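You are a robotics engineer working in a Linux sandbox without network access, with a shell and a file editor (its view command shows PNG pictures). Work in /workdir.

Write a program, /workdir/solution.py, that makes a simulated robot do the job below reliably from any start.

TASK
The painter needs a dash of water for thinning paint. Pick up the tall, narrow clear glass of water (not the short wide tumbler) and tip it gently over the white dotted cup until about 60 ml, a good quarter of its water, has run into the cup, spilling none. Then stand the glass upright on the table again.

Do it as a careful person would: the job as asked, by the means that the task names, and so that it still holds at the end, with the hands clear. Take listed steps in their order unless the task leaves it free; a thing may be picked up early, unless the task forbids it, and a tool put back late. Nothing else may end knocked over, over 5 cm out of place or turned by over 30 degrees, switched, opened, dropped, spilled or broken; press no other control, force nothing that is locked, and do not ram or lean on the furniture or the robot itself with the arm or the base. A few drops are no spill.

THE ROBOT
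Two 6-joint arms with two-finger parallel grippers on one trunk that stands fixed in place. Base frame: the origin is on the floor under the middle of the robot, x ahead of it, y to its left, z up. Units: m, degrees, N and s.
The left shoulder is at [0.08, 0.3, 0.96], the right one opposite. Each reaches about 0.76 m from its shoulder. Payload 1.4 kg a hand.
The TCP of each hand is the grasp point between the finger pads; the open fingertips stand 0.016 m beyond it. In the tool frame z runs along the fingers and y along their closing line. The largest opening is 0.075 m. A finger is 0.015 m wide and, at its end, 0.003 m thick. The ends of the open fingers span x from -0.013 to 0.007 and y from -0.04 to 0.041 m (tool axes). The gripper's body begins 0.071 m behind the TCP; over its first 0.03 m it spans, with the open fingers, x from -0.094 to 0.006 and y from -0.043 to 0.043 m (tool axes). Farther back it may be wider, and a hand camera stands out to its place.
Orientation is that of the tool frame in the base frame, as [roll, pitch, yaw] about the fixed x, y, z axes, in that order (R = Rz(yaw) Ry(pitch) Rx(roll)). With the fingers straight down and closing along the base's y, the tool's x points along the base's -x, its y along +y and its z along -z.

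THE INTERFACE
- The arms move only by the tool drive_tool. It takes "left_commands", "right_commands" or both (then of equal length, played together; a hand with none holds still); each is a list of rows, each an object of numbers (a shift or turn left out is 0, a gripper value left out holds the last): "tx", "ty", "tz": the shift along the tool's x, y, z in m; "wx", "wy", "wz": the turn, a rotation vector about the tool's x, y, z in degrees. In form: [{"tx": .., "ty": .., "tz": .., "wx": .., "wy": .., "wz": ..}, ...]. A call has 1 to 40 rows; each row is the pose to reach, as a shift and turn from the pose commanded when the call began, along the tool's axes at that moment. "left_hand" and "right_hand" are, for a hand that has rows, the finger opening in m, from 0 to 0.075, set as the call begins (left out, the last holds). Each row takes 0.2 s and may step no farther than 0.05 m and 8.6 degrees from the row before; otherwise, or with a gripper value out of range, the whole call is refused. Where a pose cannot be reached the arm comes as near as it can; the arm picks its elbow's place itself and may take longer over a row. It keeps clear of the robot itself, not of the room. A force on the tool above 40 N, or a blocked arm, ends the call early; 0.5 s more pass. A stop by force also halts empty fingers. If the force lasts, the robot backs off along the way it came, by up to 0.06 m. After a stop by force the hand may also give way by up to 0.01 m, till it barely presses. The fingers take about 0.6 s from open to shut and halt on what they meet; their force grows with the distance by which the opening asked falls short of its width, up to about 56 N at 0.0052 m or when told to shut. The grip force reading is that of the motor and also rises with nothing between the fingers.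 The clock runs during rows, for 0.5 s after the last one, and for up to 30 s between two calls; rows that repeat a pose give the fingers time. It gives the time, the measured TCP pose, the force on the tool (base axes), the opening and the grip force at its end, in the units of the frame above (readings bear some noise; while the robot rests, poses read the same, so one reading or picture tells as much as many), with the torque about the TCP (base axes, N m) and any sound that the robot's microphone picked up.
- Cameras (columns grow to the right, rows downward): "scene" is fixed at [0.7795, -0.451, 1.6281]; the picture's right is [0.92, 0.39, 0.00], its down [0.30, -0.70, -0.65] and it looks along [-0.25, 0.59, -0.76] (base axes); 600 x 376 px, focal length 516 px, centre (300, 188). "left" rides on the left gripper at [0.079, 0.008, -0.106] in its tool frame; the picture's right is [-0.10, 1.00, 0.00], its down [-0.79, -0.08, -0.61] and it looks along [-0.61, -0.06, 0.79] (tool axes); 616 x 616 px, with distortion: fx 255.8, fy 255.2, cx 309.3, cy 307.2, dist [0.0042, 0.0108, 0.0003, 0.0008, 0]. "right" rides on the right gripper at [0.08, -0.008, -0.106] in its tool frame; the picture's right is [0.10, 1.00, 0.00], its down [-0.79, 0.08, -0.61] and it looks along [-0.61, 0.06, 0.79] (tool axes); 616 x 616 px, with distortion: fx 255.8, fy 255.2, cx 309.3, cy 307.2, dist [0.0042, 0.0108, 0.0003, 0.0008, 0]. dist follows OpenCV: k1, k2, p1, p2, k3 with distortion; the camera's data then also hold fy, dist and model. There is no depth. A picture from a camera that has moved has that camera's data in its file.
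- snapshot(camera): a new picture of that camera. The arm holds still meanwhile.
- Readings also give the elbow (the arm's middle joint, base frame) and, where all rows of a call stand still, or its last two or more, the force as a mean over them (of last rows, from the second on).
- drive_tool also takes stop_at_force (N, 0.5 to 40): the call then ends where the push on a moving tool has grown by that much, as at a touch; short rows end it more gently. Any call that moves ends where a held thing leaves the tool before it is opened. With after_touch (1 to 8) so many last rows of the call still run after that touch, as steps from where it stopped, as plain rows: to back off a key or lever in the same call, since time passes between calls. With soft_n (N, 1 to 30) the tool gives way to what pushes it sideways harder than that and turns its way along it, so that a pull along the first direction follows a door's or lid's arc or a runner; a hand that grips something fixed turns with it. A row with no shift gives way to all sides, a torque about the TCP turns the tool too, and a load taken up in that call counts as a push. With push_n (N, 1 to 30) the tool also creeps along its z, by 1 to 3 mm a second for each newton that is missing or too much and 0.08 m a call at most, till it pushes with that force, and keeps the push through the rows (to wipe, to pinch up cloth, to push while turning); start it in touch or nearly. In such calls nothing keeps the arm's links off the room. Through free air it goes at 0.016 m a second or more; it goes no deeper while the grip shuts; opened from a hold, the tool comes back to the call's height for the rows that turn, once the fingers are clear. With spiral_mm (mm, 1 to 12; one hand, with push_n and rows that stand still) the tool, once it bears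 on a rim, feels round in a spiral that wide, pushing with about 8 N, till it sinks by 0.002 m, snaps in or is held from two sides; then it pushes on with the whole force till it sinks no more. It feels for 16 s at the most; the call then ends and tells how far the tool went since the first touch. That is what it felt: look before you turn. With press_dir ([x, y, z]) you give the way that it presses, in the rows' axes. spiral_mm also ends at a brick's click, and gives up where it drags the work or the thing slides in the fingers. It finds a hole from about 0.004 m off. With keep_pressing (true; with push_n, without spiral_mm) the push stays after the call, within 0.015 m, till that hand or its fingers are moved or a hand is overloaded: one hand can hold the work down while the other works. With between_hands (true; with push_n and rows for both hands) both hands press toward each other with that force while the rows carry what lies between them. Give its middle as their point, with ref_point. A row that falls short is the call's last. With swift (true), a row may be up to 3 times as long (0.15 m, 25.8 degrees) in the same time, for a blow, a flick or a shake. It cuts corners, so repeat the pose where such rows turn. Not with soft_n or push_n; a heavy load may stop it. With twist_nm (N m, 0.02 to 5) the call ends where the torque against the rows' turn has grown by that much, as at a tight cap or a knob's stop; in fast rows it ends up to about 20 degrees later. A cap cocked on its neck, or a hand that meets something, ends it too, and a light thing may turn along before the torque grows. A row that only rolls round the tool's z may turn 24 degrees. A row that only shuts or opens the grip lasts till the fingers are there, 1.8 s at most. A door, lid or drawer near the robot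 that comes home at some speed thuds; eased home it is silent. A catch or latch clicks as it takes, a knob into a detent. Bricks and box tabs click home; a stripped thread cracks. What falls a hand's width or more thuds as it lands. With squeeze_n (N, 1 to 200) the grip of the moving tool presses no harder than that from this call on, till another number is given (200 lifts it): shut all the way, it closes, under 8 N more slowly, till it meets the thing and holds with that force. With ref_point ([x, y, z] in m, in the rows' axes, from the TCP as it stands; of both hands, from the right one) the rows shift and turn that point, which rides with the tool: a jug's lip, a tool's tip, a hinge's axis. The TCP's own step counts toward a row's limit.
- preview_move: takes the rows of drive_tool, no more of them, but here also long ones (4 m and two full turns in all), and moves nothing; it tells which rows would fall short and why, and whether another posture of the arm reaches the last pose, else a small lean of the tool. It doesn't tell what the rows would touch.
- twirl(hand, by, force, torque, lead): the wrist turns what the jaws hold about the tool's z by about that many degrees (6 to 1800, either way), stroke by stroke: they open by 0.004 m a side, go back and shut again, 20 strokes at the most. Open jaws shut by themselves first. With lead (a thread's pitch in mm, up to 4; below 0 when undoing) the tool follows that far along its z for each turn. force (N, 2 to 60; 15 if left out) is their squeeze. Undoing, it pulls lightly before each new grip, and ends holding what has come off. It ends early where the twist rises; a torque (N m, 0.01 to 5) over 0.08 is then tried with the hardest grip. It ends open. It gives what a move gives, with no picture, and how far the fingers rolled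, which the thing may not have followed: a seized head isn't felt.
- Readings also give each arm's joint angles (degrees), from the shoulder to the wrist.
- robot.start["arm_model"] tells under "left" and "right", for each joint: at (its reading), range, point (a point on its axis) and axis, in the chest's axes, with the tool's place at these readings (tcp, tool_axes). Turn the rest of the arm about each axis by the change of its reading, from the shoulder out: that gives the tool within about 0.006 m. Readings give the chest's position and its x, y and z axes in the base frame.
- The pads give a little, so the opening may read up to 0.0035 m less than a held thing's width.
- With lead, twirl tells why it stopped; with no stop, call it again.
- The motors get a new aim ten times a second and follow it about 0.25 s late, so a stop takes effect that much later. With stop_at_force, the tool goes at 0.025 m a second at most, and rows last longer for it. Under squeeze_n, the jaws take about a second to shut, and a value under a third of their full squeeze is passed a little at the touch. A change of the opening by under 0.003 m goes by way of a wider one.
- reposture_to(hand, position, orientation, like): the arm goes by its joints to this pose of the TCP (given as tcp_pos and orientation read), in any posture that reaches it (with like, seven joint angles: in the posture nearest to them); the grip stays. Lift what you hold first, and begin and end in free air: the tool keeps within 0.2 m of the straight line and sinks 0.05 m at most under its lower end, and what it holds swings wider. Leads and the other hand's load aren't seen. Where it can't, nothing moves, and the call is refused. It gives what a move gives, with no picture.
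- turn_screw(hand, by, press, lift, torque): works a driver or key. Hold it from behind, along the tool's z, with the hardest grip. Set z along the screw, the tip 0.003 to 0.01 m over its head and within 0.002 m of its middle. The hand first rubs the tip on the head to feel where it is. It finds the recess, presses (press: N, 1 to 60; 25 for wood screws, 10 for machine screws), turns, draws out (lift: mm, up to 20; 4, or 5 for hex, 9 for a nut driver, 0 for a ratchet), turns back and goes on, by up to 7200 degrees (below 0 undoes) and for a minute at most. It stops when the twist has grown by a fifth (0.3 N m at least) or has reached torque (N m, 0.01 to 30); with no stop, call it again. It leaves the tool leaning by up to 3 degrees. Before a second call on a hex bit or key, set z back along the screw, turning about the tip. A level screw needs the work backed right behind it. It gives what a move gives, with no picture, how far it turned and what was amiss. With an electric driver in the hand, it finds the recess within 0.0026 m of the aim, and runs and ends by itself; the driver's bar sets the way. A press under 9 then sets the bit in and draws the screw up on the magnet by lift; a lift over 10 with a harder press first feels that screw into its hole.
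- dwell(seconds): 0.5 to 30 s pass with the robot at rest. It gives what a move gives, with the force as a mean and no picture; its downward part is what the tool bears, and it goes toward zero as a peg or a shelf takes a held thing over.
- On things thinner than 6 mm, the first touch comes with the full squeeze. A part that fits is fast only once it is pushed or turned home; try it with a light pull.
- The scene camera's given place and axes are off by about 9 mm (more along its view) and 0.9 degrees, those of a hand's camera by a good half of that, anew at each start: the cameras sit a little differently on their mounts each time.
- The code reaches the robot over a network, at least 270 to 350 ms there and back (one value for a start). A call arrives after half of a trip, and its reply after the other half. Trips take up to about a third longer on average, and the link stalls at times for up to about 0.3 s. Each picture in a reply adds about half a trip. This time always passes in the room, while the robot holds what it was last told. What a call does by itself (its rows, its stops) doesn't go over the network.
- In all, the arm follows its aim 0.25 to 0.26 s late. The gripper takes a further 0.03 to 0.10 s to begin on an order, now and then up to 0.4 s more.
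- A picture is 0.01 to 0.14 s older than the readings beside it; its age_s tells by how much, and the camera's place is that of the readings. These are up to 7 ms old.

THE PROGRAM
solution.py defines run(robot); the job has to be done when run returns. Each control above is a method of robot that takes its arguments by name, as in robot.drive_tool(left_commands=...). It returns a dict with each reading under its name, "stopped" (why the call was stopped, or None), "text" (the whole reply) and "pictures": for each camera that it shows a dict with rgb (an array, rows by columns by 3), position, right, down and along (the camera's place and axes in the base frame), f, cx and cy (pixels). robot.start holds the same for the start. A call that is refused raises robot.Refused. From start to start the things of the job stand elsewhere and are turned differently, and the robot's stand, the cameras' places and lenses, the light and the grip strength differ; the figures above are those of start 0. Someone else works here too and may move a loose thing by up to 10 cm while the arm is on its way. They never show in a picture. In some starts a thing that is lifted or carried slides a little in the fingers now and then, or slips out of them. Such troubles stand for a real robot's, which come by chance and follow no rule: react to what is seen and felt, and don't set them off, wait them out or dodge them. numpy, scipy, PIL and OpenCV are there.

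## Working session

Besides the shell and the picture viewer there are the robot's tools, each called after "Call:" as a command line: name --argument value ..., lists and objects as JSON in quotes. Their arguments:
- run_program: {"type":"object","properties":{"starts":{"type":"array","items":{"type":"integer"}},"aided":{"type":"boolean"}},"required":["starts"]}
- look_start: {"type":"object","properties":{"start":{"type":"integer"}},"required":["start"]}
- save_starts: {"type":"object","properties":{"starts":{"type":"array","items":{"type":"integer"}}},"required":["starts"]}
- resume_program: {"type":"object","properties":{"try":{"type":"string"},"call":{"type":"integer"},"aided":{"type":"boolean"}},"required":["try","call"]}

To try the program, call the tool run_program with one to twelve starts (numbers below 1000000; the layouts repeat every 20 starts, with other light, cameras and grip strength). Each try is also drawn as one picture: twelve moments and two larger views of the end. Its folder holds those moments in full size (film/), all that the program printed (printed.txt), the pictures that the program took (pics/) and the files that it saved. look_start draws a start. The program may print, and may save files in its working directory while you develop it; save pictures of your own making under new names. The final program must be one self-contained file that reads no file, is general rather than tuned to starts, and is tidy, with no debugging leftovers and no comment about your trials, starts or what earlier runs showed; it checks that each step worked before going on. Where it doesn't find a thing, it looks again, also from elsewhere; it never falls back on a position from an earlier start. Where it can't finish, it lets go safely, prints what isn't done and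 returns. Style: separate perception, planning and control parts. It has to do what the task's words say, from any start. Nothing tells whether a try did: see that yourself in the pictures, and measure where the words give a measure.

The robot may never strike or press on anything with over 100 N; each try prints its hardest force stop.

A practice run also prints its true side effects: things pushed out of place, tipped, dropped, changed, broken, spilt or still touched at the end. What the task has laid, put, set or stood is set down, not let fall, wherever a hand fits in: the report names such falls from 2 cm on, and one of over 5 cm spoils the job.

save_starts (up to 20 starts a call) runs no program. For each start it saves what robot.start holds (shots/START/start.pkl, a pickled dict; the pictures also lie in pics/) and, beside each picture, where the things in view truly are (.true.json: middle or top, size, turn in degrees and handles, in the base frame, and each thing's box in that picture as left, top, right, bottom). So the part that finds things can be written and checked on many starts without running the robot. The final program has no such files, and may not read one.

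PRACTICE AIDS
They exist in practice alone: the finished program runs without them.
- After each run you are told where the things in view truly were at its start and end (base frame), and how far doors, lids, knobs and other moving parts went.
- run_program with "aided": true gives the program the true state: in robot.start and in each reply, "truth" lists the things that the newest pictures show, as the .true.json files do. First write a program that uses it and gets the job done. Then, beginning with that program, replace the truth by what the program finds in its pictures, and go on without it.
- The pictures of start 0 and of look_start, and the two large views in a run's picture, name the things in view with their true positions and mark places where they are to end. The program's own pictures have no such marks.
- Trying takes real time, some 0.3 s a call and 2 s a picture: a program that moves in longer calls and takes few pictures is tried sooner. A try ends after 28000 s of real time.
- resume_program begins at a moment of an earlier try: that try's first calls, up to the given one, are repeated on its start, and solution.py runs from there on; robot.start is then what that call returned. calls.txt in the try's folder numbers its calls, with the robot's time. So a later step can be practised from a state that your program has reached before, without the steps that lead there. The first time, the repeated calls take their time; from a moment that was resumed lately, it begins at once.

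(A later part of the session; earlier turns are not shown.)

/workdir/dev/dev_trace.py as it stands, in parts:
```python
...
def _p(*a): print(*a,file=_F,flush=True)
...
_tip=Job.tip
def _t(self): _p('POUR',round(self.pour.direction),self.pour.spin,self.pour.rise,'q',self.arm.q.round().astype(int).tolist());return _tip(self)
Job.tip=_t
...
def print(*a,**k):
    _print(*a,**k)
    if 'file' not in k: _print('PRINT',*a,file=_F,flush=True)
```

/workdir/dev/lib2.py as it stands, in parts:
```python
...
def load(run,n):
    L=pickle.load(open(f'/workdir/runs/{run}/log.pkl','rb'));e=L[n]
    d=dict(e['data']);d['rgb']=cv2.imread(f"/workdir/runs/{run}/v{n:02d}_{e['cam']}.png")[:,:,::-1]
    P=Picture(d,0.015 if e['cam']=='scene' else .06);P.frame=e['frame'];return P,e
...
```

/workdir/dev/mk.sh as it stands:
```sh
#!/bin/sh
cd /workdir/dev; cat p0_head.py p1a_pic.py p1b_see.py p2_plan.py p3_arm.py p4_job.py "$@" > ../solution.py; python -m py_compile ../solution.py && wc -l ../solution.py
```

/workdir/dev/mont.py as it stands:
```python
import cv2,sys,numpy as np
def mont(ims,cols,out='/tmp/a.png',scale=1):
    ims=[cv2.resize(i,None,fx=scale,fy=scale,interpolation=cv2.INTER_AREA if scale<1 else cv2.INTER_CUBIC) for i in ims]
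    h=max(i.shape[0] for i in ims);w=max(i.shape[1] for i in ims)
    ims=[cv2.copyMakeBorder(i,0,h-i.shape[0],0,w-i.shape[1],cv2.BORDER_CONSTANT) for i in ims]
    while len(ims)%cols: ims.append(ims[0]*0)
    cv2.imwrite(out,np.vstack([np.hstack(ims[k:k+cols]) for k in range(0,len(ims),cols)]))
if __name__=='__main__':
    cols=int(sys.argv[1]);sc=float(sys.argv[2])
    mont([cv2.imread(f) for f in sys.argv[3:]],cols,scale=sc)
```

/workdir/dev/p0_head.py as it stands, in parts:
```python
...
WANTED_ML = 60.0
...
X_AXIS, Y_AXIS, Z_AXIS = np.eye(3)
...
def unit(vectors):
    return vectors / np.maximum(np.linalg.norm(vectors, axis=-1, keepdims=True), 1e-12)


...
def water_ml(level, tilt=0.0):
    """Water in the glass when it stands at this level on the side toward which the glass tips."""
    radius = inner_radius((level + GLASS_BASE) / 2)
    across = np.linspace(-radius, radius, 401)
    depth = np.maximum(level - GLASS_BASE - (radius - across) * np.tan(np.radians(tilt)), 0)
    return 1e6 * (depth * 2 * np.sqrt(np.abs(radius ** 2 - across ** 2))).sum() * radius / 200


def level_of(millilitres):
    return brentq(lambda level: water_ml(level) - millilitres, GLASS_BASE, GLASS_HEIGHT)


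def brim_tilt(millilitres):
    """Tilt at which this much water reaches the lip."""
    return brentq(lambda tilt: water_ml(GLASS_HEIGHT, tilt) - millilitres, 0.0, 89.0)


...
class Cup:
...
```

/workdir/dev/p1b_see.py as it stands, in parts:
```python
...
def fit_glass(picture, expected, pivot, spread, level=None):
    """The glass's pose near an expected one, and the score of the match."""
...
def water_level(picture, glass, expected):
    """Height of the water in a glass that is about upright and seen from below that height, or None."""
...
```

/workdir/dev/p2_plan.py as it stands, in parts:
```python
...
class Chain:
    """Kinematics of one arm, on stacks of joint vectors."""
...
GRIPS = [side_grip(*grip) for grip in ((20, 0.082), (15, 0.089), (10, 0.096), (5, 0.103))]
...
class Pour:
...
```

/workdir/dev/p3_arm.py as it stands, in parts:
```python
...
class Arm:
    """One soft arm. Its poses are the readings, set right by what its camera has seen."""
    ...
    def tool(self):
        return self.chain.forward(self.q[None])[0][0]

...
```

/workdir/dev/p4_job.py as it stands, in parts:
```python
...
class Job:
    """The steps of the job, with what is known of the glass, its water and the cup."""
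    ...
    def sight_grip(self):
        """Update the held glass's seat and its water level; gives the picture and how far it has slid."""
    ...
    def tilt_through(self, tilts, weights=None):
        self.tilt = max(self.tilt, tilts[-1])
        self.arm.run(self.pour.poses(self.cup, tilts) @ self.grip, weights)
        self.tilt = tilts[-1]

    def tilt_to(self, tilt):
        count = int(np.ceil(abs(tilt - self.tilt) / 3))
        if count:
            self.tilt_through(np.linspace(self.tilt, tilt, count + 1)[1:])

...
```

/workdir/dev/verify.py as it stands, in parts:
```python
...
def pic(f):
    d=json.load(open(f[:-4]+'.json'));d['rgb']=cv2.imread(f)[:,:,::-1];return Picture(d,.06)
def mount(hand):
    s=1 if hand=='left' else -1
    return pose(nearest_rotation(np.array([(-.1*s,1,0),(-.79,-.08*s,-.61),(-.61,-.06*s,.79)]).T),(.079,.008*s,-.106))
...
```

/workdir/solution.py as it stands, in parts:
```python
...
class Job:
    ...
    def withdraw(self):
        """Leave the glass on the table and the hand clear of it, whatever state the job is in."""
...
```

View /tmp/a.png

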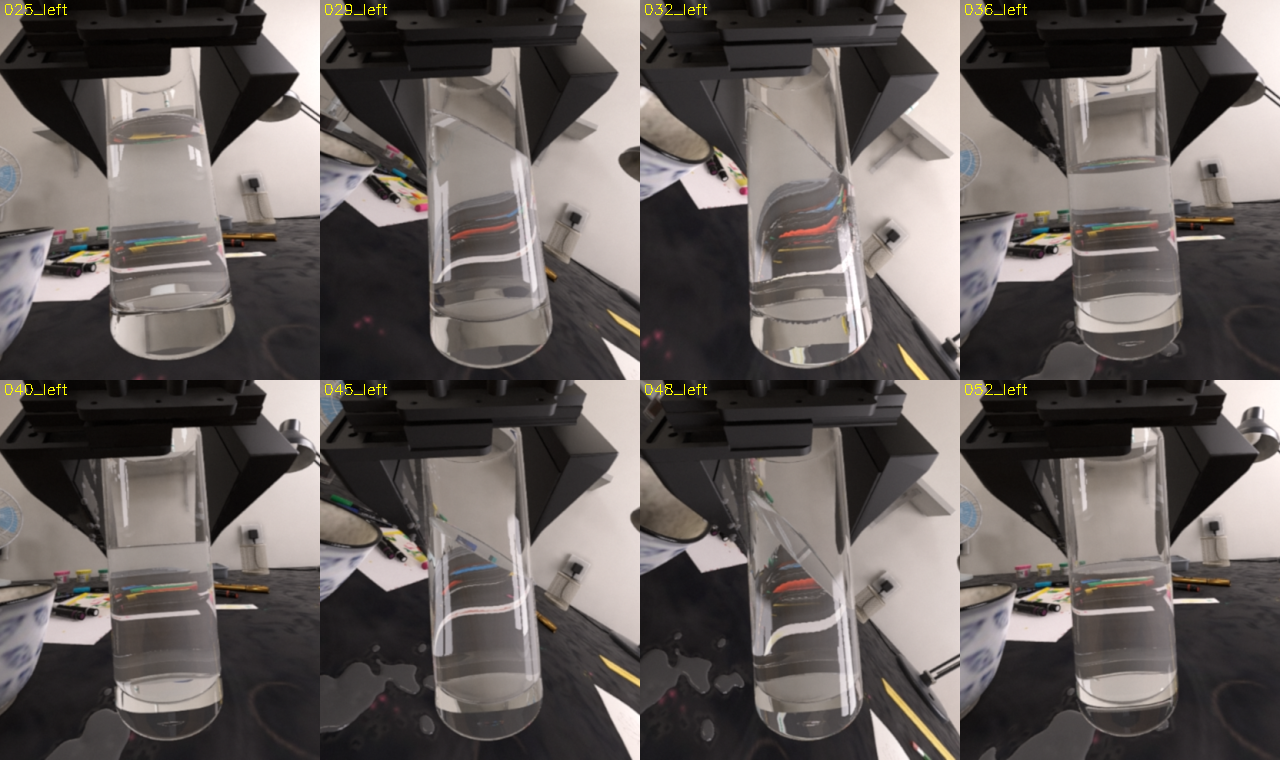

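```bash
cd /workdir/dev; ls ../runs | sed 's/_start/ /' | awk '{a[$1]=a[$1]" "$2} END {for(k in a) print k":"a[k]}' | sort; cat xp_head.py xp1.py | head -120; cat lib2.py | head -40
```

```text
002: 3
003: 3
004: 20 22 25
005: 21 24 26 29 31 35 38
006: 38
007: 38
008: 24
009: 24 38
010: 38
011: 20 28 30 35
012: 30
013: 28 35
014: 30 41 42 43 45 46
015: 41 47 49 51 52 53
017: 47
018: 40 48 50 51 58
019: 35 50
020: 42
021: 30 50
022: 1001 1004 1006 1014
023: 1000 1002 1003 1005 1007 1008 1009 1010
024: 1011 1012 1013 1015 1016 1017 1018 1019
025: 1016
026: 1016
027: 1016
028: 1016
029: 1016
030: 1016
031: 1016
032: 1018
033: 1000
034: 1013
035: 1006 1016 1018
036: 1000 1001 1006 1016 1018
037: 1000 1001 1006 1009 1014
038: 2000 2001 2002 2003 2004 2005 2006 2007 2008 2009

import pickle,re
START={'arm_model': {'left': {'at': [0.26, 26.43, 0.0, 92.06, 62.33, 90.4, -0.19], 'range': [[-148.0, 173.0], [-88.0, 118.0], [0.0, 0.0], [2.0, 175.0], [-88.0, 88.0], [2.0, 178.0], [-118.0, 118.0]], 'point': [[0.06, 0.3, -0.0409], [0.08, 0.2999, 0.0], [0.08, 0.2999, 0.0], [0.1975, 0.2993, 0.2364], [0.4414, 0.2982, 0.1723], [0.4799, 0.2981, 0.0978], [0.4399, 0.2985, 0.063]], 'axis': [[0.0, 0.0, -1.0], [0.0046, 1.0, 0.0], [0.0, 0.0, 0.0], [0.0046, 1.0, 0.0], [0.0046, 1.0, 0.0], [0.9999, -0.0046, -0.0142], [0.0142, -0.0071, 0.9999]], 'slides': [False, False, False, False, False, False, False], 'tcp': [0.394, 0.2998, -0.0673], 'tool_axes': [[-0.9999, 0.0079, 0.0143], [0.0081, 0.9999, 0.007], [-0.0142, 0.0071, -0.9999]]}, 'right': {'at': [-0.32, 26.77, 0.0, 93.31, 59.5, 90.38, -0.31], 'range': [[-148.0, 173.0], [-88.0, 118.0], [0.0, 0.0], [2.0, 175.0], [-88.0, 88.0], [2.0, 178.0], [-118.0, 118.0]], 'point': [[0.06, -0.3, -0.0409], [0.08, -0.3001, 0.0], [0.08, -0.3001, 0.0], [0.1989, -0.3007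, 0.2357], [0.441, -0.3021, 0.1648], [0.481, -0.3023, 0.0911], [0.4418, -0.3024, 0.0555]], 'axis': [[0.0, 0.0, 1.0], [0.0056, 1.0, 0.0], [0.0, 0.0, 0.0], [0.0056, 1.0, 0.0], [0.0056, 1.0, 0.0], [-1.0, 0.0056, -0.0073], [0.0073, -0.0066, -1.0]], 'slides': [False, False, False, False, False, False, False], 'tcp': [0.3987, -0.3032, -0.0758], 'tool_axes': [[-1.0, 0.0001, -0.0073], [0.0002, 1.0, -0.0066], [0.0073, -0.0066, -1.0]]}}, 'chest axes': [[1.0, 0.0, 0.0], [0.0, 1.0, 0.0], [0.0, 0.0, 1.0]], 'chest position': [0.0, 0.0, 0.96]}
class X:
    def __init__(s,robot,hand):
        s.r,s.h,s.c=robot,hand,Chain(START,hand);s.note(robot.start);s.cmd=s.T.copy()
    def note(s,r):
        s.rep=r;s.T=pose(Rotation.from_euler('xyz',r[s.h+'_orientation'],degrees=True).as_matrix(),r[s.h+'_tcp_pos'])
        s.q=s.c.inverse(s.T[None],np.array(r[s.h+'_joint angles'])[s.c.joints])[0][0]
    def to(s,T):
        s.note(s.r.reposture_to(hand=s.h,position=T[:3,3].tolist(),orientation=Rotation.from_matrix(T[:3,:3]).as_euler('xyz',True).tolist()));s.cmd=T
    def gap(s,C):
        return f"gap {np.linalg.norm((C-s.T)[:3,3])*1e3:.1f} ang {np.linalg.norm(rotvec(C[:3,:3]@s.T[:3,:3].T)):.1f} dq {(s.c.inverse(C[None],s.q)[0][0]-s.q).round(1)}"
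    def go(s,Ts,**o):
        st=np.linalg.inv(s.cmd)@np.array(Ts);t=s.rep['clock']
        rows=[dict(zip(("tx","ty","tz","wx","wy","wz"),r)) for r in np.hstack([st[:,:3,3],rotvec(st[:,:3,:3])]).tolist()]
        s.note(s.r.drive_tool(**{s.h+'_commands':rows},**o));why=s.rep['stopped'];s.dt=s.rep['clock']-t
        n=int(re.search(r'row (\d+)',why).group(1)) if why and 'row' in why else len(Ts)
        s.last=Ts[min(n,len(Ts))-1];s.cmd=s.T.copy() if why else Ts[-1];return why and f'{n}/{len(Ts)} '+why.split(':')[1][:22]
def run(robot):
    h='left' if robot.start['left_width']<.07 else 'right'
    a=X(robot,h);c=a.c;fk=lambda q:c.forward(np.atleast_2d(q))[0]
    T=raised(a.T,.085);q=c.inverse(T[None],a.q)[0][0];a.to(a.T)
    G=np.linalg.inv(side_grip(np.degrees(np.arcsin(-T[2,2])),.082));cen=carry(G,GLASS_BALANCE*Z_AXIS[None])[0]
    S=lambda:c.sag(a.q[None],5.0,cen)[0]
    sag=c.sag(q[None],5.0,cen)[0];sg=np.sign(sag)*Arm.LIFTING;qc=q-sag
    for s in np.linspace(a.q,qc,6)[1:]: a.to(fk(s)[0])
    print(h,'sag',sag[1:4].round(1))
    for k in range(2):
        for d in (-.7,-1.4,-2.1): a.to(fk(qc+d*sg)[0])
        print(' U-sag',((a.q-qc+2.1*sg)-S())[1:4].round(1),end='')
        why=a.go(fk(np.array([qc-2.1*sg]*2+[qc+2.2*sg])))
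        print(' L-sag',((a.q-qc-2.2*sg)-S())[1:4].round(1),why,a.gap(a.last)[:18],end='')
        why=a.go(fk(np.linspace(qc+2.2*sg,qc+3.2*sg,4)[1:]))
        print(' slow L-sag',((a.q-qc-3.2*sg)-S())[1:4].round(1),why,a.gap(a.last)[:18])
        for d in (2,1,0): a.to(fk(qc+d*sg)[0])
import os,sys,pickle,glob,cv2,numpy as np
src=''.join(open('/workdir/dev/'+f).read() for f in 'p0_head.py p1a_pic.py p1b_see.py p2_plan.py p3_arm.py p4_job.py'.split())
exec(compile(src,'parts','exec'),globals())
def load(run,n):
    L=pickle.load(open(f'/workdir/runs/{run}/log.pkl','rb'));e=L[n]
    d=dict(e['data']);d['rgb']=cv2.imread(f"/workdir/runs/{run}/v{n:02d}_{e['cam']}.png")[:,:,::-1]
    P=Picture(d,0.015 if e['cam']=='scene' else .06);P.frame=e['frame'];return P,e
def logs(run): return pickle.load(open(f'/workdir/runs/{run}/log.pkl','rb'))
```

```bash
cd /workdir/dev; cat > pud1.py <<'E'
# the table as the hand saw it right after the FIRST pour
import sys,glob,os,json,cv2,numpy as np
from mont import mont
ims=[]
for r in sys.argv[1:]:
    r=r.rstrip('/');hands=[f for f in sorted(glob.glob(r+'/pics/*.png')) if 'scene' not in f and '/000_' not in f]
    tipped=[i for i,f in enumerate(hands) if abs(json.load(open(f[:-4]+'.json'))['right'][2])>.4]
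    if not tipped: continue
    k=[i for i in tipped if i+1 not in tipped and i-1 in tipped][0]
    f=hands[k+1]
    im=cv2.rotate(cv2.imread(f),cv2.ROTATE_180)[240:616,120:496];im=np.uint8(255*(im/255.)**.6)
    im=cv2.resize(im,(256,256),interpolation=cv2.INTER_AREA).copy();cv2.putText(im,os.path.basename(r)+' '+os.path.basename(f)[:3],(3,14),0,.45,(0,255,255));ims.append(im)
mont(ims,5)
E
python pud1.py ../runs/038_* ../runs/037_*
```

```text
(no output)
```

View /tmp/a.png

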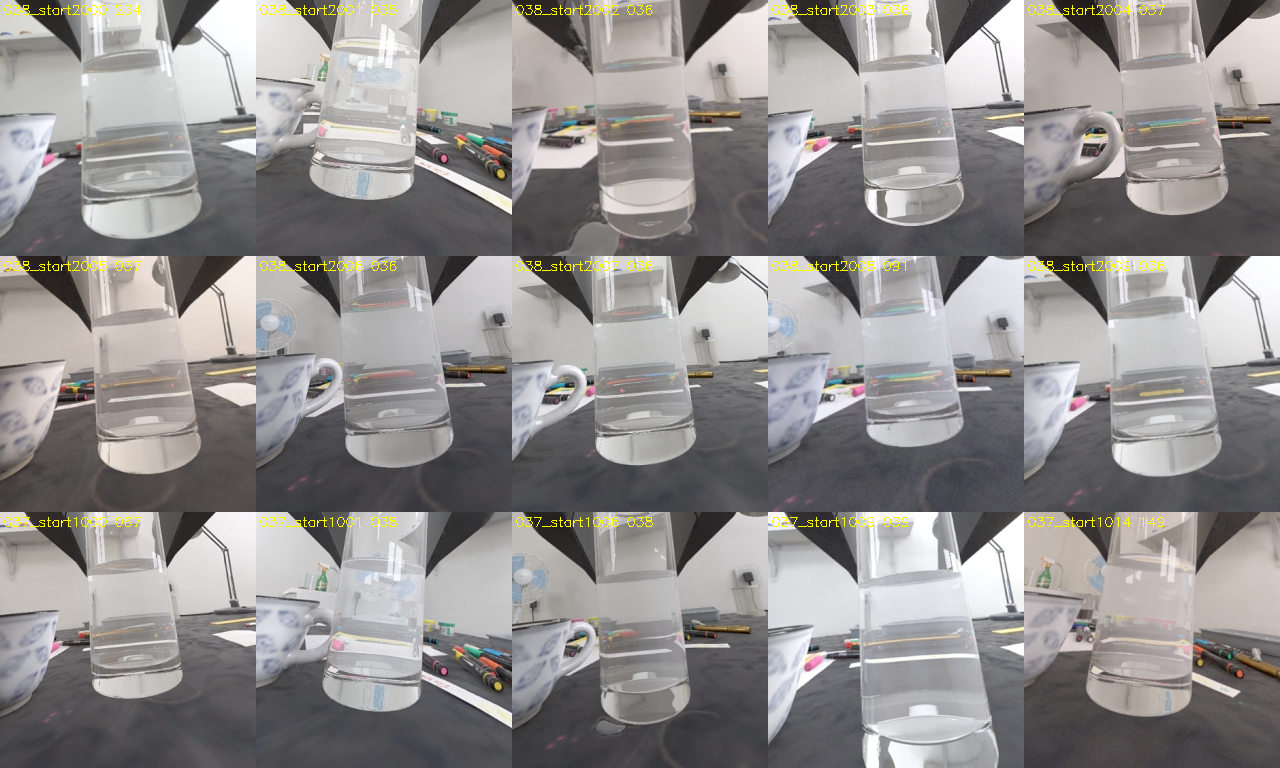

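```bash
cd /workdir/dev; cat > piv.py <<'E'
# seat of the glass before / at the tipped looks / after the first pour
exec(open('/workdir/dev/verify.py').read().split("def crop")[0])
def seat(f,prev=None):
    P=pic(f);tool=P.frame@np.linalg.inv(mount('left' if 'left' in f else 'right'));best=(None,-1)
    for g in ([prev] if prev is not None else GRIPS):
        r=fit_glass(P,tool@np.linalg.inv(g),tool[:3,3],(.006,.004,.008,1.5,6,0))
        if r[1]>best[1]: best=r
    r=fit_glass(P,best[0],P.position,(.002,.001,.002,.6,.6,.6))
    return np.linalg.inv(r[0])@tool,r[1],P,r[0]
def one(r):
    r=r.rstrip('/');hands=[f for f in sorted(glob.glob(r+'/pics/*.png')) if 'scene' not in f and '/000_' not in f]
    tipped=[i for i,f in enumerate(hands) if abs(json.load(open(f[:-4]+'.json'))['right'][2])>.4]
    k=[i for i in tipped if i+1 not in tipped and i-1 in tipped]
    if not k: return
    k=k[0];a=seat(hands[k-2]);m=seat(hands[k],a[0]);b=seat(hands[k+1],a[0])
    l0=water_level(a[2],a[3],.0966);l1=water_level(b[2],b[3],.075)
    up=m[3][:3,:3].T@Z_AXIS;tool=m[3]@m[0];fw=m[0][:3,2];fw=unit(fw*(1,1,0));spin=np.degrees(np.arccos(-unit(up*(1,1,0))@fw))
    d=lambda g:f"{np.degrees(np.arcsin(-g[0][2,2])):5.1f}° h{g[0][2,3]*1e3:3.0f} d{g[0][0,3]*1e3:3.0f} ({g[1]:.2f})"
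    print(os.path.basename(r),hands[k][-9:-4].strip('_'),f'spin {spin:.0f} |',d(a),'|',d(m),'|',d(b),f'| ml {water_ml(l0)-water_ml(l1):.0f}' if l0 and l1 else '',flush=True)
with Pool(2) as p: p.map(one,sys.argv[1:],1)
E
OMP_NUM_THREADS=1 python piv.py ../runs/022_* ../runs/023_* ../runs/024_* ../runs/036_* ../runs/037_* ../runs/038_* | sort
```

```text
022_start1001 right spin 77 |  21.1° h 82 d  0 (0.55) |  20.9° h 82 d  0 (0.50) |  21.3° h 82 d  0 (0.53) | ml 57
022_start1004 left spin 76 |  21.0° h 81 d  2 (0.52) |  20.9° h 81 d  2 (0.48) |  20.7° h 81 d  2 (0.52) | ml 62
022_start1006 left spin 78 |  21.2° h 84 d -5 (0.51) |  22.6° h 84 d -2 (0.47) |  21.8° h 85 d -4 (0.50) | ml 61
022_start1014 right spin 72 |  20.4° h 78 d  5 (0.57) |  21.1° h 78 d  5 (0.49) |  20.4° h 78 d  5 (0.54) | ml 62
023_start1000 right spin 76 |  21.6° h 90 d  8 (0.52) |  23.8° h 90 d  8 (0.52) |  31.5° h 99 d  7 (0.53) | ml 61
023_start1002 left spin 71 |  21.5° h 86 d  3 (0.48) |  20.5° h 85 d  4 (0.47) |  21.6° h 86 d  3 (0.47) | ml 66
023_start1003 left spin 77 |  23.0° h 86 d  0 (0.54) |  23.0° h 86 d  0 (0.50) |  23.0° h 86 d -0 (0.53) | ml 60
023_start1005 left spin 76 |  21.6° h 79 d -1 (0.54) |  24.1° h 82 d -1 (0.47) |  27.2° h 82 d -0 (0.53) | ml 66
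023_start1007 left spin 77 |  21.0° h 78 d  2 (0.56) |  20.3° h 78 d  2 (0.48) |  21.1° h 79 d  2 (0.55) | ml 63
023_start1008 left spin 76 |  20.8° h 83 d  2 (0.52) |  20.7° h 83 d  2 (0.47) |  20.5° h 83 d  2 (0.52) | ml 64
023_start1009 left spin 72 |  20.1° h 90 d 12 (0.54) |  19.5° h 91 d  8 (0.45) |  20.1° h 89 d 12 (0.52) | ml 63
023_start1010 left spin 77 |  15.1° h 97 d 14 (0.41) |  15.4° h 97 d 14 (0.39) |  15.5° h 97 d 14 (0.39) | ml 57
024_start1011 right spin 65 |  20.5° h 78 d -0 (0.59) |  20.1° h 78 d  0 (0.52) |  20.8° h 78 d  0 (0.58) | ml 63
024_start1012 left spin 81 |  20.8° h 81 d -3 (0.55) |  21.6° h 81 d -3 (0.45) |  20.8° h 81 d -3 (0.54) 
024_start1013 left spin 79 |  20.6° h 82 d  3 (0.56) |  21.2° h 82 d  4 (0.45) |  20.7° h 82 d  2 (0.55) | ml 61
024_start1015 right spin 64 |  21.4° h 79 d  6 (0.56) |  19.9° h 79 d  5 (0.46) |  23.2° h 81 d  5 (0.56) | ml 61
024_start1016 right spin 71 |  20.1° h 82 d  5 (0.53) |  19.6° h 82 d  5 (0.50) |  20.0° h 82 d  5 (0.50) 
024_start1017 right spin 70 |  20.6° h 80 d -6 (0.52) |  23.4° h 83 d -5 (0.49) |  23.2° h 82 d -5 (0.51) 
024_start1018 left spin 77 |  11.2° h101 d -2 (0.41) |  11.7° h102 d  0 (0.35) |  12.1° h108 d  1 (0.39) 
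024_start1019 left spin 75 |  23.5° h 87 d  9 (0.54) |  23.8° h 86 d  9 (0.53) |  23.6° h 87 d  9 (0.53) | ml 63
036_start1000 right spin 74 |  21.4° h 88 d  8 (0.54) |  23.0° h 91 d  8 (0.51) |  30.0° h 94 d  8 (0.54) | ml 67
036_start1001 left spin 74 |  20.3° h 87 d  4 (0.53) |  20.7° h 87 d  5 (0.48) |  20.7° h 87 d  4 (0.53) | ml 65
036_start1006 left spin 75 |  20.3° h 88 d -7 (0.54) |  20.3° h 88 d -6 (0.50) |  20.3° h 88 d -7 (0.54) | ml 60
036_start1016 right spin 74 |  21.5° h 87 d  3 (0.55) |  25.4° h 90 d  1 (0.53) |  26.2° h 90 d  2 (0.55) 
036_start1018 left spin 66 |  11.4° h101 d -3 (0.43) |  10.7° h100 d -2 (0.40) |  11.6° h101 d -3 (0.42) 
037_start1000 left spin 60 |  21.1° h 79 d -8 (0.59) |  20.8° h 79 d -8 (0.48) |  21.2° h 80 d -8 (0.58) | ml 61
037_start1001 right spin 68 |  21.6° h 81 d  0 (0.55) |  21.9° h 82 d -1 (0.51) |  21.6° h 81 d  0 (0.55) | ml 58
037_start1006 left spin 67 |  23.1° h 91 d -6 (0.57) |  22.6° h 90 d -7 (0.52) |  25.8° h 91 d -7 (0.56) | ml 49
037_start1009 left spin 71 |  20.7° h 89 d 14 (0.54) |  21.6° h 91 d 17 (0.43) |  19.0° h 96 d 20 (0.39) | ml 62
037_start1014 right spin 62 |  20.6° h 80 d  6 (0.56) |  20.4° h 80 d  6 (0.50) |  20.5° h 80 d  6 (0.56) | ml 65
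038_start2000 left spin 62 |  14.4° h 89 d  5 (0.58) |  16.3° h 90 d  5 (0.48) |  15.7° h 90 d  7 (0.56) | ml 61
038_start2001 right spin 66 |  20.6° h 79 d  6 (0.52) |  20.0° h 79 d  6 (0.53) |  20.7° h 79 d  6 (0.57) | ml 58
038_start2002 left spin 70 |  20.2° h 90 d  7 (0.49) |  23.5° h 92 d  9 (0.50) |  31.8° h 94 d 10 (0.52) | ml 50
038_start2003 left spin 76 |  20.3° h 91 d  0 (0.54) |  20.4° h 90 d  1 (0.46) |  22.6° h 91 d  0 (0.55) | ml 50
038_start2004 left spin 66 |  20.5° h 87 d  1 (0.52) |  20.8° h 87 d  2 (0.50) |  20.5° h 87 d  1 (0.51) | ml 63
038_start2005 left spin 63 |  20.3° h 87 d  2 (0.52) |  20.1° h 87 d  3 (0.46) |  20.3° h 87 d  2 (0.51) | ml 60
038_start2006 left spin 66 |  20.6° h 80 d  9 (0.59) |  21.7° h 80 d 11 (0.54) |  21.6° h 81 d 10 (0.55) | ml 57
038_start2007 left spin 76 |  21.0° h 84 d  1 (0.53) |  21.2° h 83 d  2 (0.46) |  20.6° h 84 d  0 (0.52) | ml 60
038_start2008 left spin 66 |  21.0° h 79 d -2 (0.56) |  21.5° h 79 d -1 (0.50) |  20.9° h 79 d -2 (0.56) | ml 62
038_start2009 left spin 60 |  20.0° h 84 d  8 (0.53) |  19.6° h 84 d  8 (0.51) |  20.1° h 84 d  8 (0.53) | ml 50
```

```bash
cd /workdir/runs; grep -nE "POUR|TILT|water_level|fit_glass|fit_cup|tip|PRINT" 037_start1006/trace.txt | sed -n 8,40p | cut -c1-220
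```

```text
30:    water_level 0.62 97.0
37:    fit_glass 0.55 s0.56 d 0,0,-2 lean [-3.  -0.6] tilt 2.9 foot 590,70,789
38:    water_level 0.54 96.7
42:  move 13 t 70.9 W 5.0 gap 35 ang 6.7 sag 9.2 err 1,-1,-2 dq -1,5,-4,1,-3,-1 w 0.0608  TILT want 35.0 est 35.0 true 35 
44:    fit_glass 0.55 s0.55 d -1,0,0 lean [-0.2  0. ] tilt 34.9 foot 586,31,822
45:    fit_cup 0.69 d 8,1,-1
47:  move 6 t 80.3 W 5.0 gap 38 ang 7.2 sag 9.4 err 0,1,-1 dq -1,0,1,1,0,1 w 0.0608  TILT want 52.0 est 52.0 true 52 
49:    fit_glass 0.51 s0.51 d 0,0,0 lean [ 0.2 -0. ] tilt 52.0 foot 593,39,845
50:    fit_cup 0.55 d 0,-2,-1
51:tip
52:POUR 85 -65 0.056 q [18, 34, 101, -10, 97, 63]
53:  move 27 t 91.7 W 4.4 gap 34 ang 6.4 sag 8.2 err -3,0,-4 dq 2,1,2,5,2,0 w 0.0608  TILT want 52.0 est 40.8 true 39 
57:    fit_glass 0.55 s0.56 d 1,0,0 lean [-3.  -0.2] tilt 2.9 foot 598,68,789
58:    water_level 0.73 79.0
65:    fit_glass 0.55 s0.55 d 0,0,0 lean [-0.5 -0.1] tilt 0.3 foot 584,68,790
66:    water_level 0.52 79.9
70:  move 12 t 118.2 W 4.4 gap 34 ang 6.1 sag 8.2 err -1,3,-4 dq -3,2,4,-2,-4,0 w 0.0608  TILT want 35.0 est 35.1 true 35 
72:    fit_glass 0.55 s0.55 d 0,0,0 lean [0.4 0. ] tilt 35.2 foot 578,35,819
73:    fit_cup 0.60 d -1,-1,1
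75:  move 6 t 126.1 W 4.4 gap 37 ang 6.6 sag 7.9 err -2,3,-7 dq -3,4,4,4,-2,1 w 0.0608  TILT want 52.0 est 52.1 true 51 
77:    fit_glass 0.49 s0.51 d 1,0,-1 lean [-4.6  0. ] tilt 50.9 foot 583,38,836
78:    fit_cup 0.56 d 0,0,-1
79:tip
80:POUR 80 -75 0.056 q [14, 34, 107, -22, 82, 55]
81:  move 28 t 138.3 W 4.4 gap 34 ang 6.1 sag 7.8 err -1,-1,-7 dq 4,6,0,1,8,-3 w 0.0608  TILT want 52.0 est 41.6 true 41 
85:    fit_glass 0.58 s0.60 d 2,0,-5 lean [-3.8 -0.3] tilt 3.6 foot 590,65,785
86:    water_level 0.36 68.6
93:    fit_glass 0.61 s0.61 d 1,0,-1 lean [-0.7  0.1] tilt 0.9 foot 637,78,786
94:    water_level 0.42 68.9
97:    fit_glass 0.59 s0.59 d 0,0,0 lean [0.4 0. ] tilt 0.2 foot 641,76,765
98:    water_level 0.38 68.9
102:    fit_glass 0.47 s0.47 d -1,-1,1 lean [0.7 0.2] tilt 0.7 foot 641,74,765
105:PRINT About 76 ml have left the glass.
```

```bash
cd /workdir/dev; python - <<'E'
s=open('dev_trace.py').read()
s=s.replace("def _t(self): _p('POUR'","""def _dump(J):
    def plain(o): return {k:v for k,v in vars(o).items() if k not in('robot','arms','arm','chain','reply','cup','pour')}
    import os
    if not os.path.exists('state.pkl'): pickle.dump(dict(job=plain(J),arm=plain(J.arm),chain=vars(J.arm.chain),cup=vars(J.cup),pour=vars(J.pour),reply={k:v for k,v in J.arm.reply.items() if k not in('pictures','truth','text')}),open('state.pkl','wb'))
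def _t(self): _dump(self);_p('POUR'""")
open('dev_trace.py','w').write(s)
E
./mk.sh dev_trace.py
```

```text
1324 ../solution.py
```

Call:
run_program --starts '[2002,2009]' --aided true

```text
start 2002: the program ran to its end; ended at 126 s after 35 calls; force stops 0; side effects: none; picture: runs/039_start2002/film.png
truly, at the start (base frame, m): tall glass middle [0.518, -0.053, 0.835], turned 69.0 degrees; dotted coffee cup middle [0.543, 0.248, 0.798], turned -85.0 degrees; painting table top [0.82, 0.25, 0.76], turned -90.0 degrees; title card middle [0.675, -0.325, 0.762], its own corners [[0.635, -0.263, 0.76], [0.639, -0.39, 0.76], [0.715, -0.387, 0.76], [0.711, -0.26, 0.76]], 100% lying open; eraser middle [0.7, -0.22, 0.766], turned -164.0 degrees; daisy sketch card middle [0.69, -0.135, 0.762], its own corners [[0.641, -0.094, 0.76], [0.634, -0.167, 0.76], [0.739, -0.176, 0.76], [0.745, -0.103, 0.76]], 100% lying open; ink pad middle [0.71, -0.475, 0.768], turned -90.0 degrees; plum paint marker middle [0.744, 0.313, 0.767], turned -125.0 degrees; white paint marker middle [0.758, 0.299, 0.768], turned -155.0 degrees; plum marker cap middle [0.763, 0.357, 0.769], turned -126.0 degrees; white marker cap middle [0.775, 0.344, 0.769], turned -155.0 degrees; stained backing sheet middle [0.776, 0.28, 0.76], its own corners [[0.666, 0.385, 0.76], [0.644, 0.205, 0.761], [0.887, 0.175, 0.761], [0.909, 0.356, 0.76]], 100% lying open; drawing pencil middle [0.79, -0.28, 0.764], turned -78.0 degrees; pink marker cap middle [0.778, 0.211, 0.768], turned 147.0 degrees; dark blue marker cap middle [0.792, 0.428, 0.767], turned -37.0 degrees; blank watercolour card middle [0.7, 0.585, 0.761], its own corners [[0.645, 0.618, 0.76], [0.65, 0.545, 0.76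], [0.755, 0.552, 0.76], [0.75, 0.626, 0.76]], 100% lying open
truly, at the end (base frame, m): tall glass middle [0.517, -0.054, 0.835], turned 66.0 degrees; dotted coffee cup middle [0.543, 0.248, 0.798], turned -85.0 degrees; painting table top [0.82, 0.25, 0.76], turned -90.0 degrees; daisy sketch card middle [0.69, -0.135, 0.762], its own corners [[0.641, -0.094, 0.76], [0.634, -0.167, 0.76], [0.739, -0.176, 0.76], [0.745, -0.103, 0.76]], 100% lying open; paper test strip middle [0.762, 0.069, 0.761], its own corners [[0.749, 0.148, 0.76], [0.754, -0.01, 0.76], [0.776, -0.009, 0.76], [0.77, 0.148, 0.76]], 100% lying open; eraser middle [0.7, -0.22, 0.766], turned -164.0 degrees; pink marker cap middle [0.778, 0.211, 0.768], turned 147.0 degrees; title card middle [0.675, -0.325, 0.762], its own corners [[0.635, -0.263, 0.76], [0.639, -0.39, 0.76], [0.715, -0.387, 0.76], [0.711, -0.26, 0.76]], 100% lying open; pink paint marker middle [0.806, 0.161, 0.766], turned -110.0 degrees
About 62 ml have left the glass.

start 2009: the program ran to its end; ended at 116 s after 35 calls; force stops 0; side effects: none; picture: runs/039_start2009/film.png
truly, at the start (base frame, m): tall glass middle [0.556, -0.084, 0.835], turned -104.0 degrees; dotted coffee cup middle [0.542, 0.162, 0.798], turned 162.0 degrees; painting table top [0.77, 0.2, 0.76], turned -90.0 degrees; title card middle [0.625, -0.375, 0.762], its own corners [[0.585, -0.313, 0.76], [0.589, -0.44, 0.76], [0.665, -0.437, 0.76], [0.661, -0.31, 0.76]], 100% lying open; eraser middle [0.65, -0.27, 0.766], turned -164.0 degrees; daisy sketch card middle [0.64, -0.185, 0.762], its own corners [[0.591, -0.144, 0.76], [0.584, -0.217, 0.76], [0.689, -0.226, 0.76], [0.695, -0.153, 0.76]], 100% lying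 open; plum paint marker middle [0.694, 0.263, 0.767], turned -125.0 degrees; white paint marker middle [0.708, 0.249, 0.768], turned -155.0 degrees; plum marker cap middle [0.713, 0.307, 0.769], turned -126.0 degrees; white marker cap middle [0.725, 0.294, 0.769], turned -155.0 degrees; ink pad middle [0.66, -0.525, 0.768], turned -90.0 degrees; stained backing sheet middle [0.726, 0.23, 0.76], its own corners [[0.616, 0.335, 0.76], [0.594, 0.155, 0.761], [0.837, 0.125, 0.761], [0.859, 0.306, 0.76]], 100% lying open; drawing pencil middle [0.74, -0.33, 0.764], turned -78.0 degrees; blank watercolour card middle [0.65, 0.535, 0.761], its own corners [[0.595, 0.568, 0.76], [0.6, 0.495, 0.76], [0.705, 0.502, 0.76], [0.7, 0.576, 0.76]], 100% lying open; dark blue marker cap middle [0.742, 0.378, 0.767], turned -37.0 degrees; pink marker cap middle [0.728, 0.161, 0.768], turned 147.0 degrees
truly, at the end (base frame, m): tall glass middle [0.556, -0.085, 0.835], turned -104.0 degrees; dotted coffee cup middle [0.542, 0.162, 0.798], turned 162.0 degrees; painting table top [0.77, 0.2, 0.76], turned -90.0 degrees; paper test strip middle [0.712, 0.019, 0.761], its own corners [[0.699, 0.098, 0.76], [0.704, -0.06, 0.76], [0.726, -0.059, 0.76], [0.72, 0.098, 0.76]], 100% lying open; daisy sketch card middle [0.64, -0.185, 0.762], its own corners [[0.591, -0.144, 0.76], [0.584, -0.217, 0.76], [0.689, -0.226, 0.76], [0.695, -0.153, 0.76]], 100% lying open; pink marker cap middle [0.728, 0.161, 0.768], turned 147.0 degrees; pink paint marker middle [0.756, 0.111, 0.766], turned -110.0 degrees; eraser middle [0.65, -0.27, 0.766], turned -164.0 degrees; yellow paint marker middle [0.793, 0.056, 0.767], turned -123.0 degrees; orange paint marker middle [0.798, 0.006, 0.767], turned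 -123.0 degrees; plum paint marker middle [0.694, 0.263, 0.767], turned -125.0 degrees; white paint marker middle [0.708, 0.249, 0.768], turned -155.0 degrees; title card middle [0.625, -0.375, 0.762], its own corners [[0.585, -0.313, 0.76], [0.589, -0.44, 0.76], [0.665, -0.437, 0.76], [0.661, -0.31, 0.76]], 100% lying open; stained backing sheet middle [0.726, 0.23, 0.76], its own corners [[0.616, 0.335, 0.76], [0.594, 0.155, 0.761], [0.837, 0.125, 0.761], [0.859, 0.306, 0.76]], 100% lying open; gold marker cap middle [0.802, -0.096, 0.768], turned -124.0 degrees; red paint marker middle [0.825, 0.075, 0.767], turned -126.0 degrees
About 51 ml have left the glass.
```

```bash
cd /workdir/dev; for s in 2002 2009; do grep -nE "POUR|TILT|water_level|fit_glass|fit_cup|tip|PRINT" ../runs/039_start$s/trace.txt | sed -n 7,26p | cut -c1-200; cat ../runs/039_start$s/calls.txt | sed -n 22,28p | tr '\n' ';'; echo; done; python pud1.py ../runs/039_*; python - <<'E'
import pickle
L=pickle.load(open('/workdir/runs/039_start2002/log.pkl','rb'));print(L[-1]['truth'])
E
```

```text
29:    fit_glass 0.49 s0.49 d 0,0,0 lean [0. 0.] tilt 0.7 foot 533,-48,790
30:    water_level 0.82 96.5
37:    fit_glass 0.49 s0.49 d 0,0,0 lean [-0.2  0.3] tilt 0.3 foot 555,116,788
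38:    water_level 0.51 96.0
42:  move 12 t 69.7 W 5.0 gap 42 ang 7.7 sag 9.3 err -3,-1,-8 dq 0,7,2,0,-7,-2 w 0.0608  TILT want 35.0 est 34.9 true 34 
44:    fit_glass 0.43 s0.43 d -1,0,0 lean [-0.6  0. ] tilt 34.8 foot 549,78,815
45:    fit_glass 0.51 s0.52 d -1,0,25 lean [-0.6 -0.7] tilt 34.1 foot 548,79,815
46:    fit_cup 0.54 d 10,8,-5
48:  move 7 t 78.9 W 5.0 gap 40 ang 7.6 sag 9.1 err -1,0,-6 dq 0,6,-1,4,-2,2 w 0.0604  TILT want 52.0 est 52.1 true 51 
50:    fit_glass 0.39 s0.40 d -2,0,0 lean [-1.8  0. ] tilt 51.8 foot 561,91,837
51:    fit_glass 0.49 s0.50 d -2,0,25 lean [-2.7 -0.8] tilt 50.8 foot 562,92,836
52:    fit_cup 0.50 d -3,-2,0
53:tip
54:POUR 84 -75 0.056 q [11, 29, 121, -35, 88, 56]
55:  move 27 t 92.0 W 4.4 gap 35 ang 6.6 sag 8.0 err -3,1,-7 dq 2,4,3,4,7,-3 w 0.0604  TILT want 52.0 est 40.6 true 41 
59:    fit_glass 0.52 s0.52 d 0,0,0 lean [-0.1  0. ] tilt 0.8 foot 561,120,783
60:    water_level 0.56 74.4
67:    fit_glass 0.55 s0.55 d 0,0,0 lean [ 0.2 -0.2] tilt 0.6 foot 533,-50,791
68:    water_level 0.63 73.5
71:    fit_glass 0.49 s0.49 d 0,0,0 lean [ 0.3 -0.1] tilt 0.1 foot 535,-51,765
22 70.1 s snapshot;23 78.9 s drive_tool;24 79.2 s snapshot;25 92.0 s drive_tool;26 96.9 s drive_tool;27 97.3 s snapshot;28 105.2 s drive_tool;
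29:    fit_glass 0.54 s0.54 d 0,0,0 lean [-0.1  0.2] tilt 0.2 foot 576,-84,795
30:    water_level 0.70 96.5
37:    fit_glass 0.54 s0.54 d 0,0,0 lean [-0.3  0.1] tilt 0.5 foot 495,32,790
38:    water_level 0.64 96.4
42:  move 12 t 65.0 W 5.0 gap 39 ang 7.3 sag 8.8 err -2,1,-7 dq -1,6,2,1,-5,0 w 0.0616  TILT want 35.0 est 35.2 true 34 
44:    fit_glass 0.53 s0.53 d 0,0,0 lean [-0.3  0. ] tilt 35.0 foot 478,-2,818
45:    fit_cup 0.59 d 3,-5,-6
47:  move 6 t 72.2 W 5.0 gap 37 ang 7.0 sag 8.4 err -2,1,-7 dq 0,6,1,3,1,2 w 0.0616  TILT want 52.0 est 52.2 true 51 
49:    fit_glass 0.52 s0.52 d 0,0,0 lean [0.5 0. ] tilt 52.4 foot 482,-3,835
50:    fit_cup 0.51 d -1,0,0
51:tip
52:POUR 63 -65 0.056 q [23, 26, 118, -22, 85, 54]
53:  move 27 t 83.1 W 4.4 gap 33 ang 6.5 sag 7.7 err -2,1,-6 dq 2,4,0,8,5,-4 w 0.0616  TILT want 52.0 est 40.7 true 40 
57:    fit_glass 0.53 s0.53 d 0,0,0 lean [-0.2  0.2] tilt 0.8 foot 496,27,782
58:    water_level 0.54 77.8
65:    fit_glass 0.54 s0.54 d 0,0,0 lean [-0.2  0. ] tilt 0.6 foot 572,-85,789
66:    water_level 0.62 77.9
69:    fit_glass 0.55 s0.55 d 0,0,0 lean [ 0.3 -0.1] tilt 0.2 foot 575,-85,765
70:    water_level 0.66 77.4
74:    fit_glass 0.56 s0.56 d -1,-4,-2 lean [ 0.  -0.2] tilt 0.2 foot 572,-88,763
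22 65.3 s snapshot;23 72.2 s drive_tool;24 72.5 s snapshot;25 83.1 s drive_tool;26 88.0 s drive_tool;27 88.3 s snapshot;28 94.9 s drive_tool;
{'tall glass': {'name': 'tall glass', 'centre': [0.517, -0.054, 0.835], 'size': [0.064, 0.062, 0.15], 'yaw': 66.0, 'tilt': 0, 'foot_top_z': [0.76, 0.91]}, 'dotted coffee cup': {'name': 'dotted coffee cup', 'centre': [0.543, 0.248, 0.798], 'size': [0.099, 0.129, 0.076], 'yaw': -85.0, 'tilt': 0, 'foot_top_z': [0.76, 0.836]}}
```

```bash
cd /workdir/dev; cat > mkx.py <<'E'
# usage: mkx.py run hook.py : a build that resumes just before the first pour of a traced run
import sys,base64,pickle,numpy as np
st=pickle.load(open(f'/workdir/runs/{sys.argv[1]}/state.pkl','rb'))
def plain(o):
    if isinstance(o,dict): return {k:plain(v) for k,v in o.items()}
    if isinstance(o,np.ndarray): return ('A',o.tolist())
    if isinstance(o,np.generic): return o.item()
    if isinstance(o,(list,tuple)): return [plain(v) for v in o]
    return o
src=''.join(open(f).read() for f in 'p0_head.py p1a_pic.py p1b_see.py p2_plan.py p3_arm.py p4_job.py'.split())
src+=f'''
_ST={plain(st)!r}
def _un(o):
    if isinstance(o,dict): return {{k:_un(v) for k,v in o.items()}}
    if isinstance(o,tuple): return np.array(o[1])
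    if isinstance(o,list): return [_un(v) for v in o]
    return o
def _restore(robot):
    S=_un(_ST);J=Job.__new__(Job);A=Arm.__new__(Arm);C=Chain.__new__(Chain)
    vars(J).update(S['job']);vars(A).update(S['arm']);vars(C).update(S['chain'])
    A.robot=J.robot=robot;A.chain=C;A.reply=S['reply'];J.arm=A;J.arms={{A.hand:A}};J.cup=Cup(**S['cup']);J.pour=Pour(**S['pour']);return J
'''+open(sys.argv[2]).read()
open('/workdir/solution.py','w').write(src)
E
cat > hk.py <<'E'
def run(robot):
    J=_restore(robot);J.first_level=J.level
    left=water_ml(J.level)-WANTED_ML;peak=brim_tilt(left)+1.0
    rising=np.arange(peak,J.tilt+.3,-.6)[::-1]
    tilts=np.r_[rising,[peak]*7,np.arange(peak-3,40,-3.)]
    before=J.weight;J.level,J.levels_seen=level_of(left),[]
    J.arm.EASING=()
    w=np.interp(np.arange(len(tilts))-len(rising),(-12,3),(before,J.weight))
    J.tilt_through(tilts[:38],w[:38]);J.arm.EASING=Arm.EASING
    J.tilt_to(0.);J.sight_grip();print(len(tilts),J.poured)
E
python mkx.py 039_start2002 hk.py; python -m py_compile ../solution.py; python - <<'E'
exec(open('/workdir/dev/lib2.py').read())
v=water_ml(.0965);print(v,brim_tilt(v),brim_tilt(v-60))
E
```

```text
221.73127957659327 61.93067427310131 69.22171858275708
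```

Call:
resume_program --try "039_start2002" --call 24

```text
start 2002: the program crashed; ended at 80 s after 0 calls; force stops 0; side effects: brush jar tipped; brush jar is still touched; picture: runs/040_start2002/film.png
truly, at the start (base frame, m): tall glass middle [0.518, -0.053, 0.835], turned 69.0 degrees; dotted coffee cup middle [0.543, 0.248, 0.798], turned -85.0 degrees; painting table top [0.82, 0.25, 0.76], turned -90.0 degrees; title card middle [0.675, -0.325, 0.762], its own corners [[0.635, -0.263, 0.76], [0.639, -0.39, 0.76], [0.715, -0.387, 0.76], [0.711, -0.26, 0.76]], 100% lying open; eraser middle [0.7, -0.22, 0.766], turned -164.0 degrees; daisy sketch card middle [0.69, -0.135, 0.762], its own corners [[0.641, -0.094, 0.76], [0.634, -0.167, 0.76], [0.739, -0.176, 0.76], [0.745, -0.103, 0.76]], 100% lying open; ink pad middle [0.71, -0.475, 0.768], turned -90.0 degrees; plum paint marker middle [0.744, 0.313, 0.767], turned -125.0 degrees; white paint marker middle [0.758, 0.299, 0.768], turned -155.0 degrees; plum marker cap middle [0.763, 0.357, 0.769], turned -126.0 degrees; white marker cap middle [0.775, 0.344, 0.769], turned -155.0 degrees; stained backing sheet middle [0.776, 0.28, 0.76], its own corners [[0.666, 0.385, 0.76], [0.644, 0.205, 0.761], [0.887, 0.175, 0.761], [0.909, 0.356, 0.76]], 100% lying open; drawing pencil middle [0.79, -0.28, 0.764], turned -78.0 degrees; pink marker cap middle [0.778, 0.211, 0.768], turned 147.0 degrees; dark blue marker cap middle [0.792, 0.428, 0.767], turned -37.0 degrees; blank watercolour card middle [0.7, 0.585, 0.761], its own corners [[0.645, 0.618, 0.76], [0.65, 0.545, 0.76], [0.755, 0.552, 0.76], [0.75, 0.626, 0.76]], 100% lying open
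truly, at the end (base frame, m): tall glass middle [0.548, 0.143, 0.881], turned 129.0 degrees; dotted coffee cup middle [0.543, 0.248, 0.798], turned -85.0 degrees; painting table top [0.82, 0.25, 0.76], turned -90.0 degrees; paper test strip middle [0.762, 0.069, 0.761], its own corners [[0.749, 0.148, 0.76], [0.754, -0.01, 0.76], [0.776, -0.009, 0.76], [0.77, 0.148, 0.76]], 100% lying open; pink marker cap middle [0.778, 0.211, 0.768], turned 147.0 degrees; plum paint marker middle [0.744, 0.313, 0.767], turned -125.0 degrees; white paint marker middle [0.758, 0.299, 0.768], turned -155.0 degrees; pink paint marker middle [0.806, 0.161, 0.766], turned -110.0 degrees; stained backing sheet middle [0.776, 0.28, 0.76], its own corners [[0.666, 0.385, 0.76], [0.644, 0.205, 0.761], [0.887, 0.175, 0.761], [0.909, 0.356, 0.76]], 100% lying open; yellow paint marker middle [0.843, 0.106, 0.767], turned -123.0 degrees; plum marker cap middle [0.763, 0.357, 0.769], turned -126.0 degrees; white marker cap middle [0.775, 0.344, 0.769], turned -155.0 degrees; flower painting middle [0.818, 0.284, 0.762], its own corners [[0.739, 0.342, 0.761], [0.739, 0.226, 0.761], [0.898, 0.226, 0.763], [0.897, 0.342, 0.766]], 100% lying open; orange paint marker middle [0.848, 0.056, 0.767], turned -123.0 degrees; daisy sketch card middle [0.69, -0.135, 0.762], its own corners [[0.641, -0.094, 0.76], [0.634, -0.167, 0.76], [0.739, -0.176, 0.76], [0.745, -0.103, 0.76]], 100% lying open; yellow marker cap middle [0.87, 0.146, 0.767], turned -123.0 degrees
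Traceback (most recent call last):
  File "solution.py", line 1271, in run
    J.tilt_through(tilts[:38],w[:38]);J.arm.EASING=Arm.EASING
    ~~~~~~~~~~~~~~^^^^^^^^^^^^^^^^^^^
  File "solution.py", line 1105, in tilt_through
    self.arm.run(self.pour.poses(self.cup, tilts) @ self.grip, weights)
    ~~~~~~~~~~~~^^^^^^^^^^^^^^^^^^^^^^^^^^^^^^^^^^^^^^^^^^^^^^^^^^^^^^^
  File "solution.py", line 850, in run
    self._follow(path, np.r_[np.full(len(way_in), self.weight), weights])
    ~~~~~~~~~~~~^^^^^^^^^^^^^^^^^^^^^^^^^^^^^^^^^^^^^^^^^^^^^^^^^^^^^^^^^
  File "solution.py", line 835, in _follow
    path = np.vstack([path, [path[-1]] * len(self.EASING)])
ValueError: all the input array dimensions except for the concatenation axis must match exactly, but along dimension 1, the array at index 0 has size 6 and the array at index 1 has size 0
```

```bash
cd /workdir/dev; cat > hk0.py <<'E'
def pour(robot,step=1.9,over=2.0,hold=7,back=3.,ml=60,spin=None,rise=None):
    J=_restore(robot);J.first_level=J.level
    left=water_ml(J.level)-ml;peak=brim_tilt(left)+over
    rising=np.arange(peak,J.tilt+.3,-step)[::-1]
    tilts=np.r_[rising,[peak]*hold,np.arange(peak-back,44,-back)]
    before=J.weight;J.level,J.levels_seen=level_of(left),[]
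    w=np.interp(np.arange(len(tilts))-len(rising),(-10/step,3),(before,J.weight))
    J.tilt_through(tilts,w)
    J.tilt_to(0.);J.sight_grip();print(len(tilts),'rows',round(J.poured),'ml; pitch',np.degrees(np.arcsin(-J.grip[2,2])).round(1))
    J.withdraw()
E
cat > x.sh <<'E'
#!/bin/sh
cd /workdir/dev; (cat hk0.py; echo "def run(robot): pour(robot,$2)") > hk.py; python mkx.py $1 hk.py; python -m py_compile ../solution.py
E
chmod +x x.sh; sed -i 's/J.withdraw()/J.arm.line(J.arm.tool)/' hk0.py; ./x.sh 039_start2002 "step=.8,over=1.0,hold=6"
```

```text
(no output)
```

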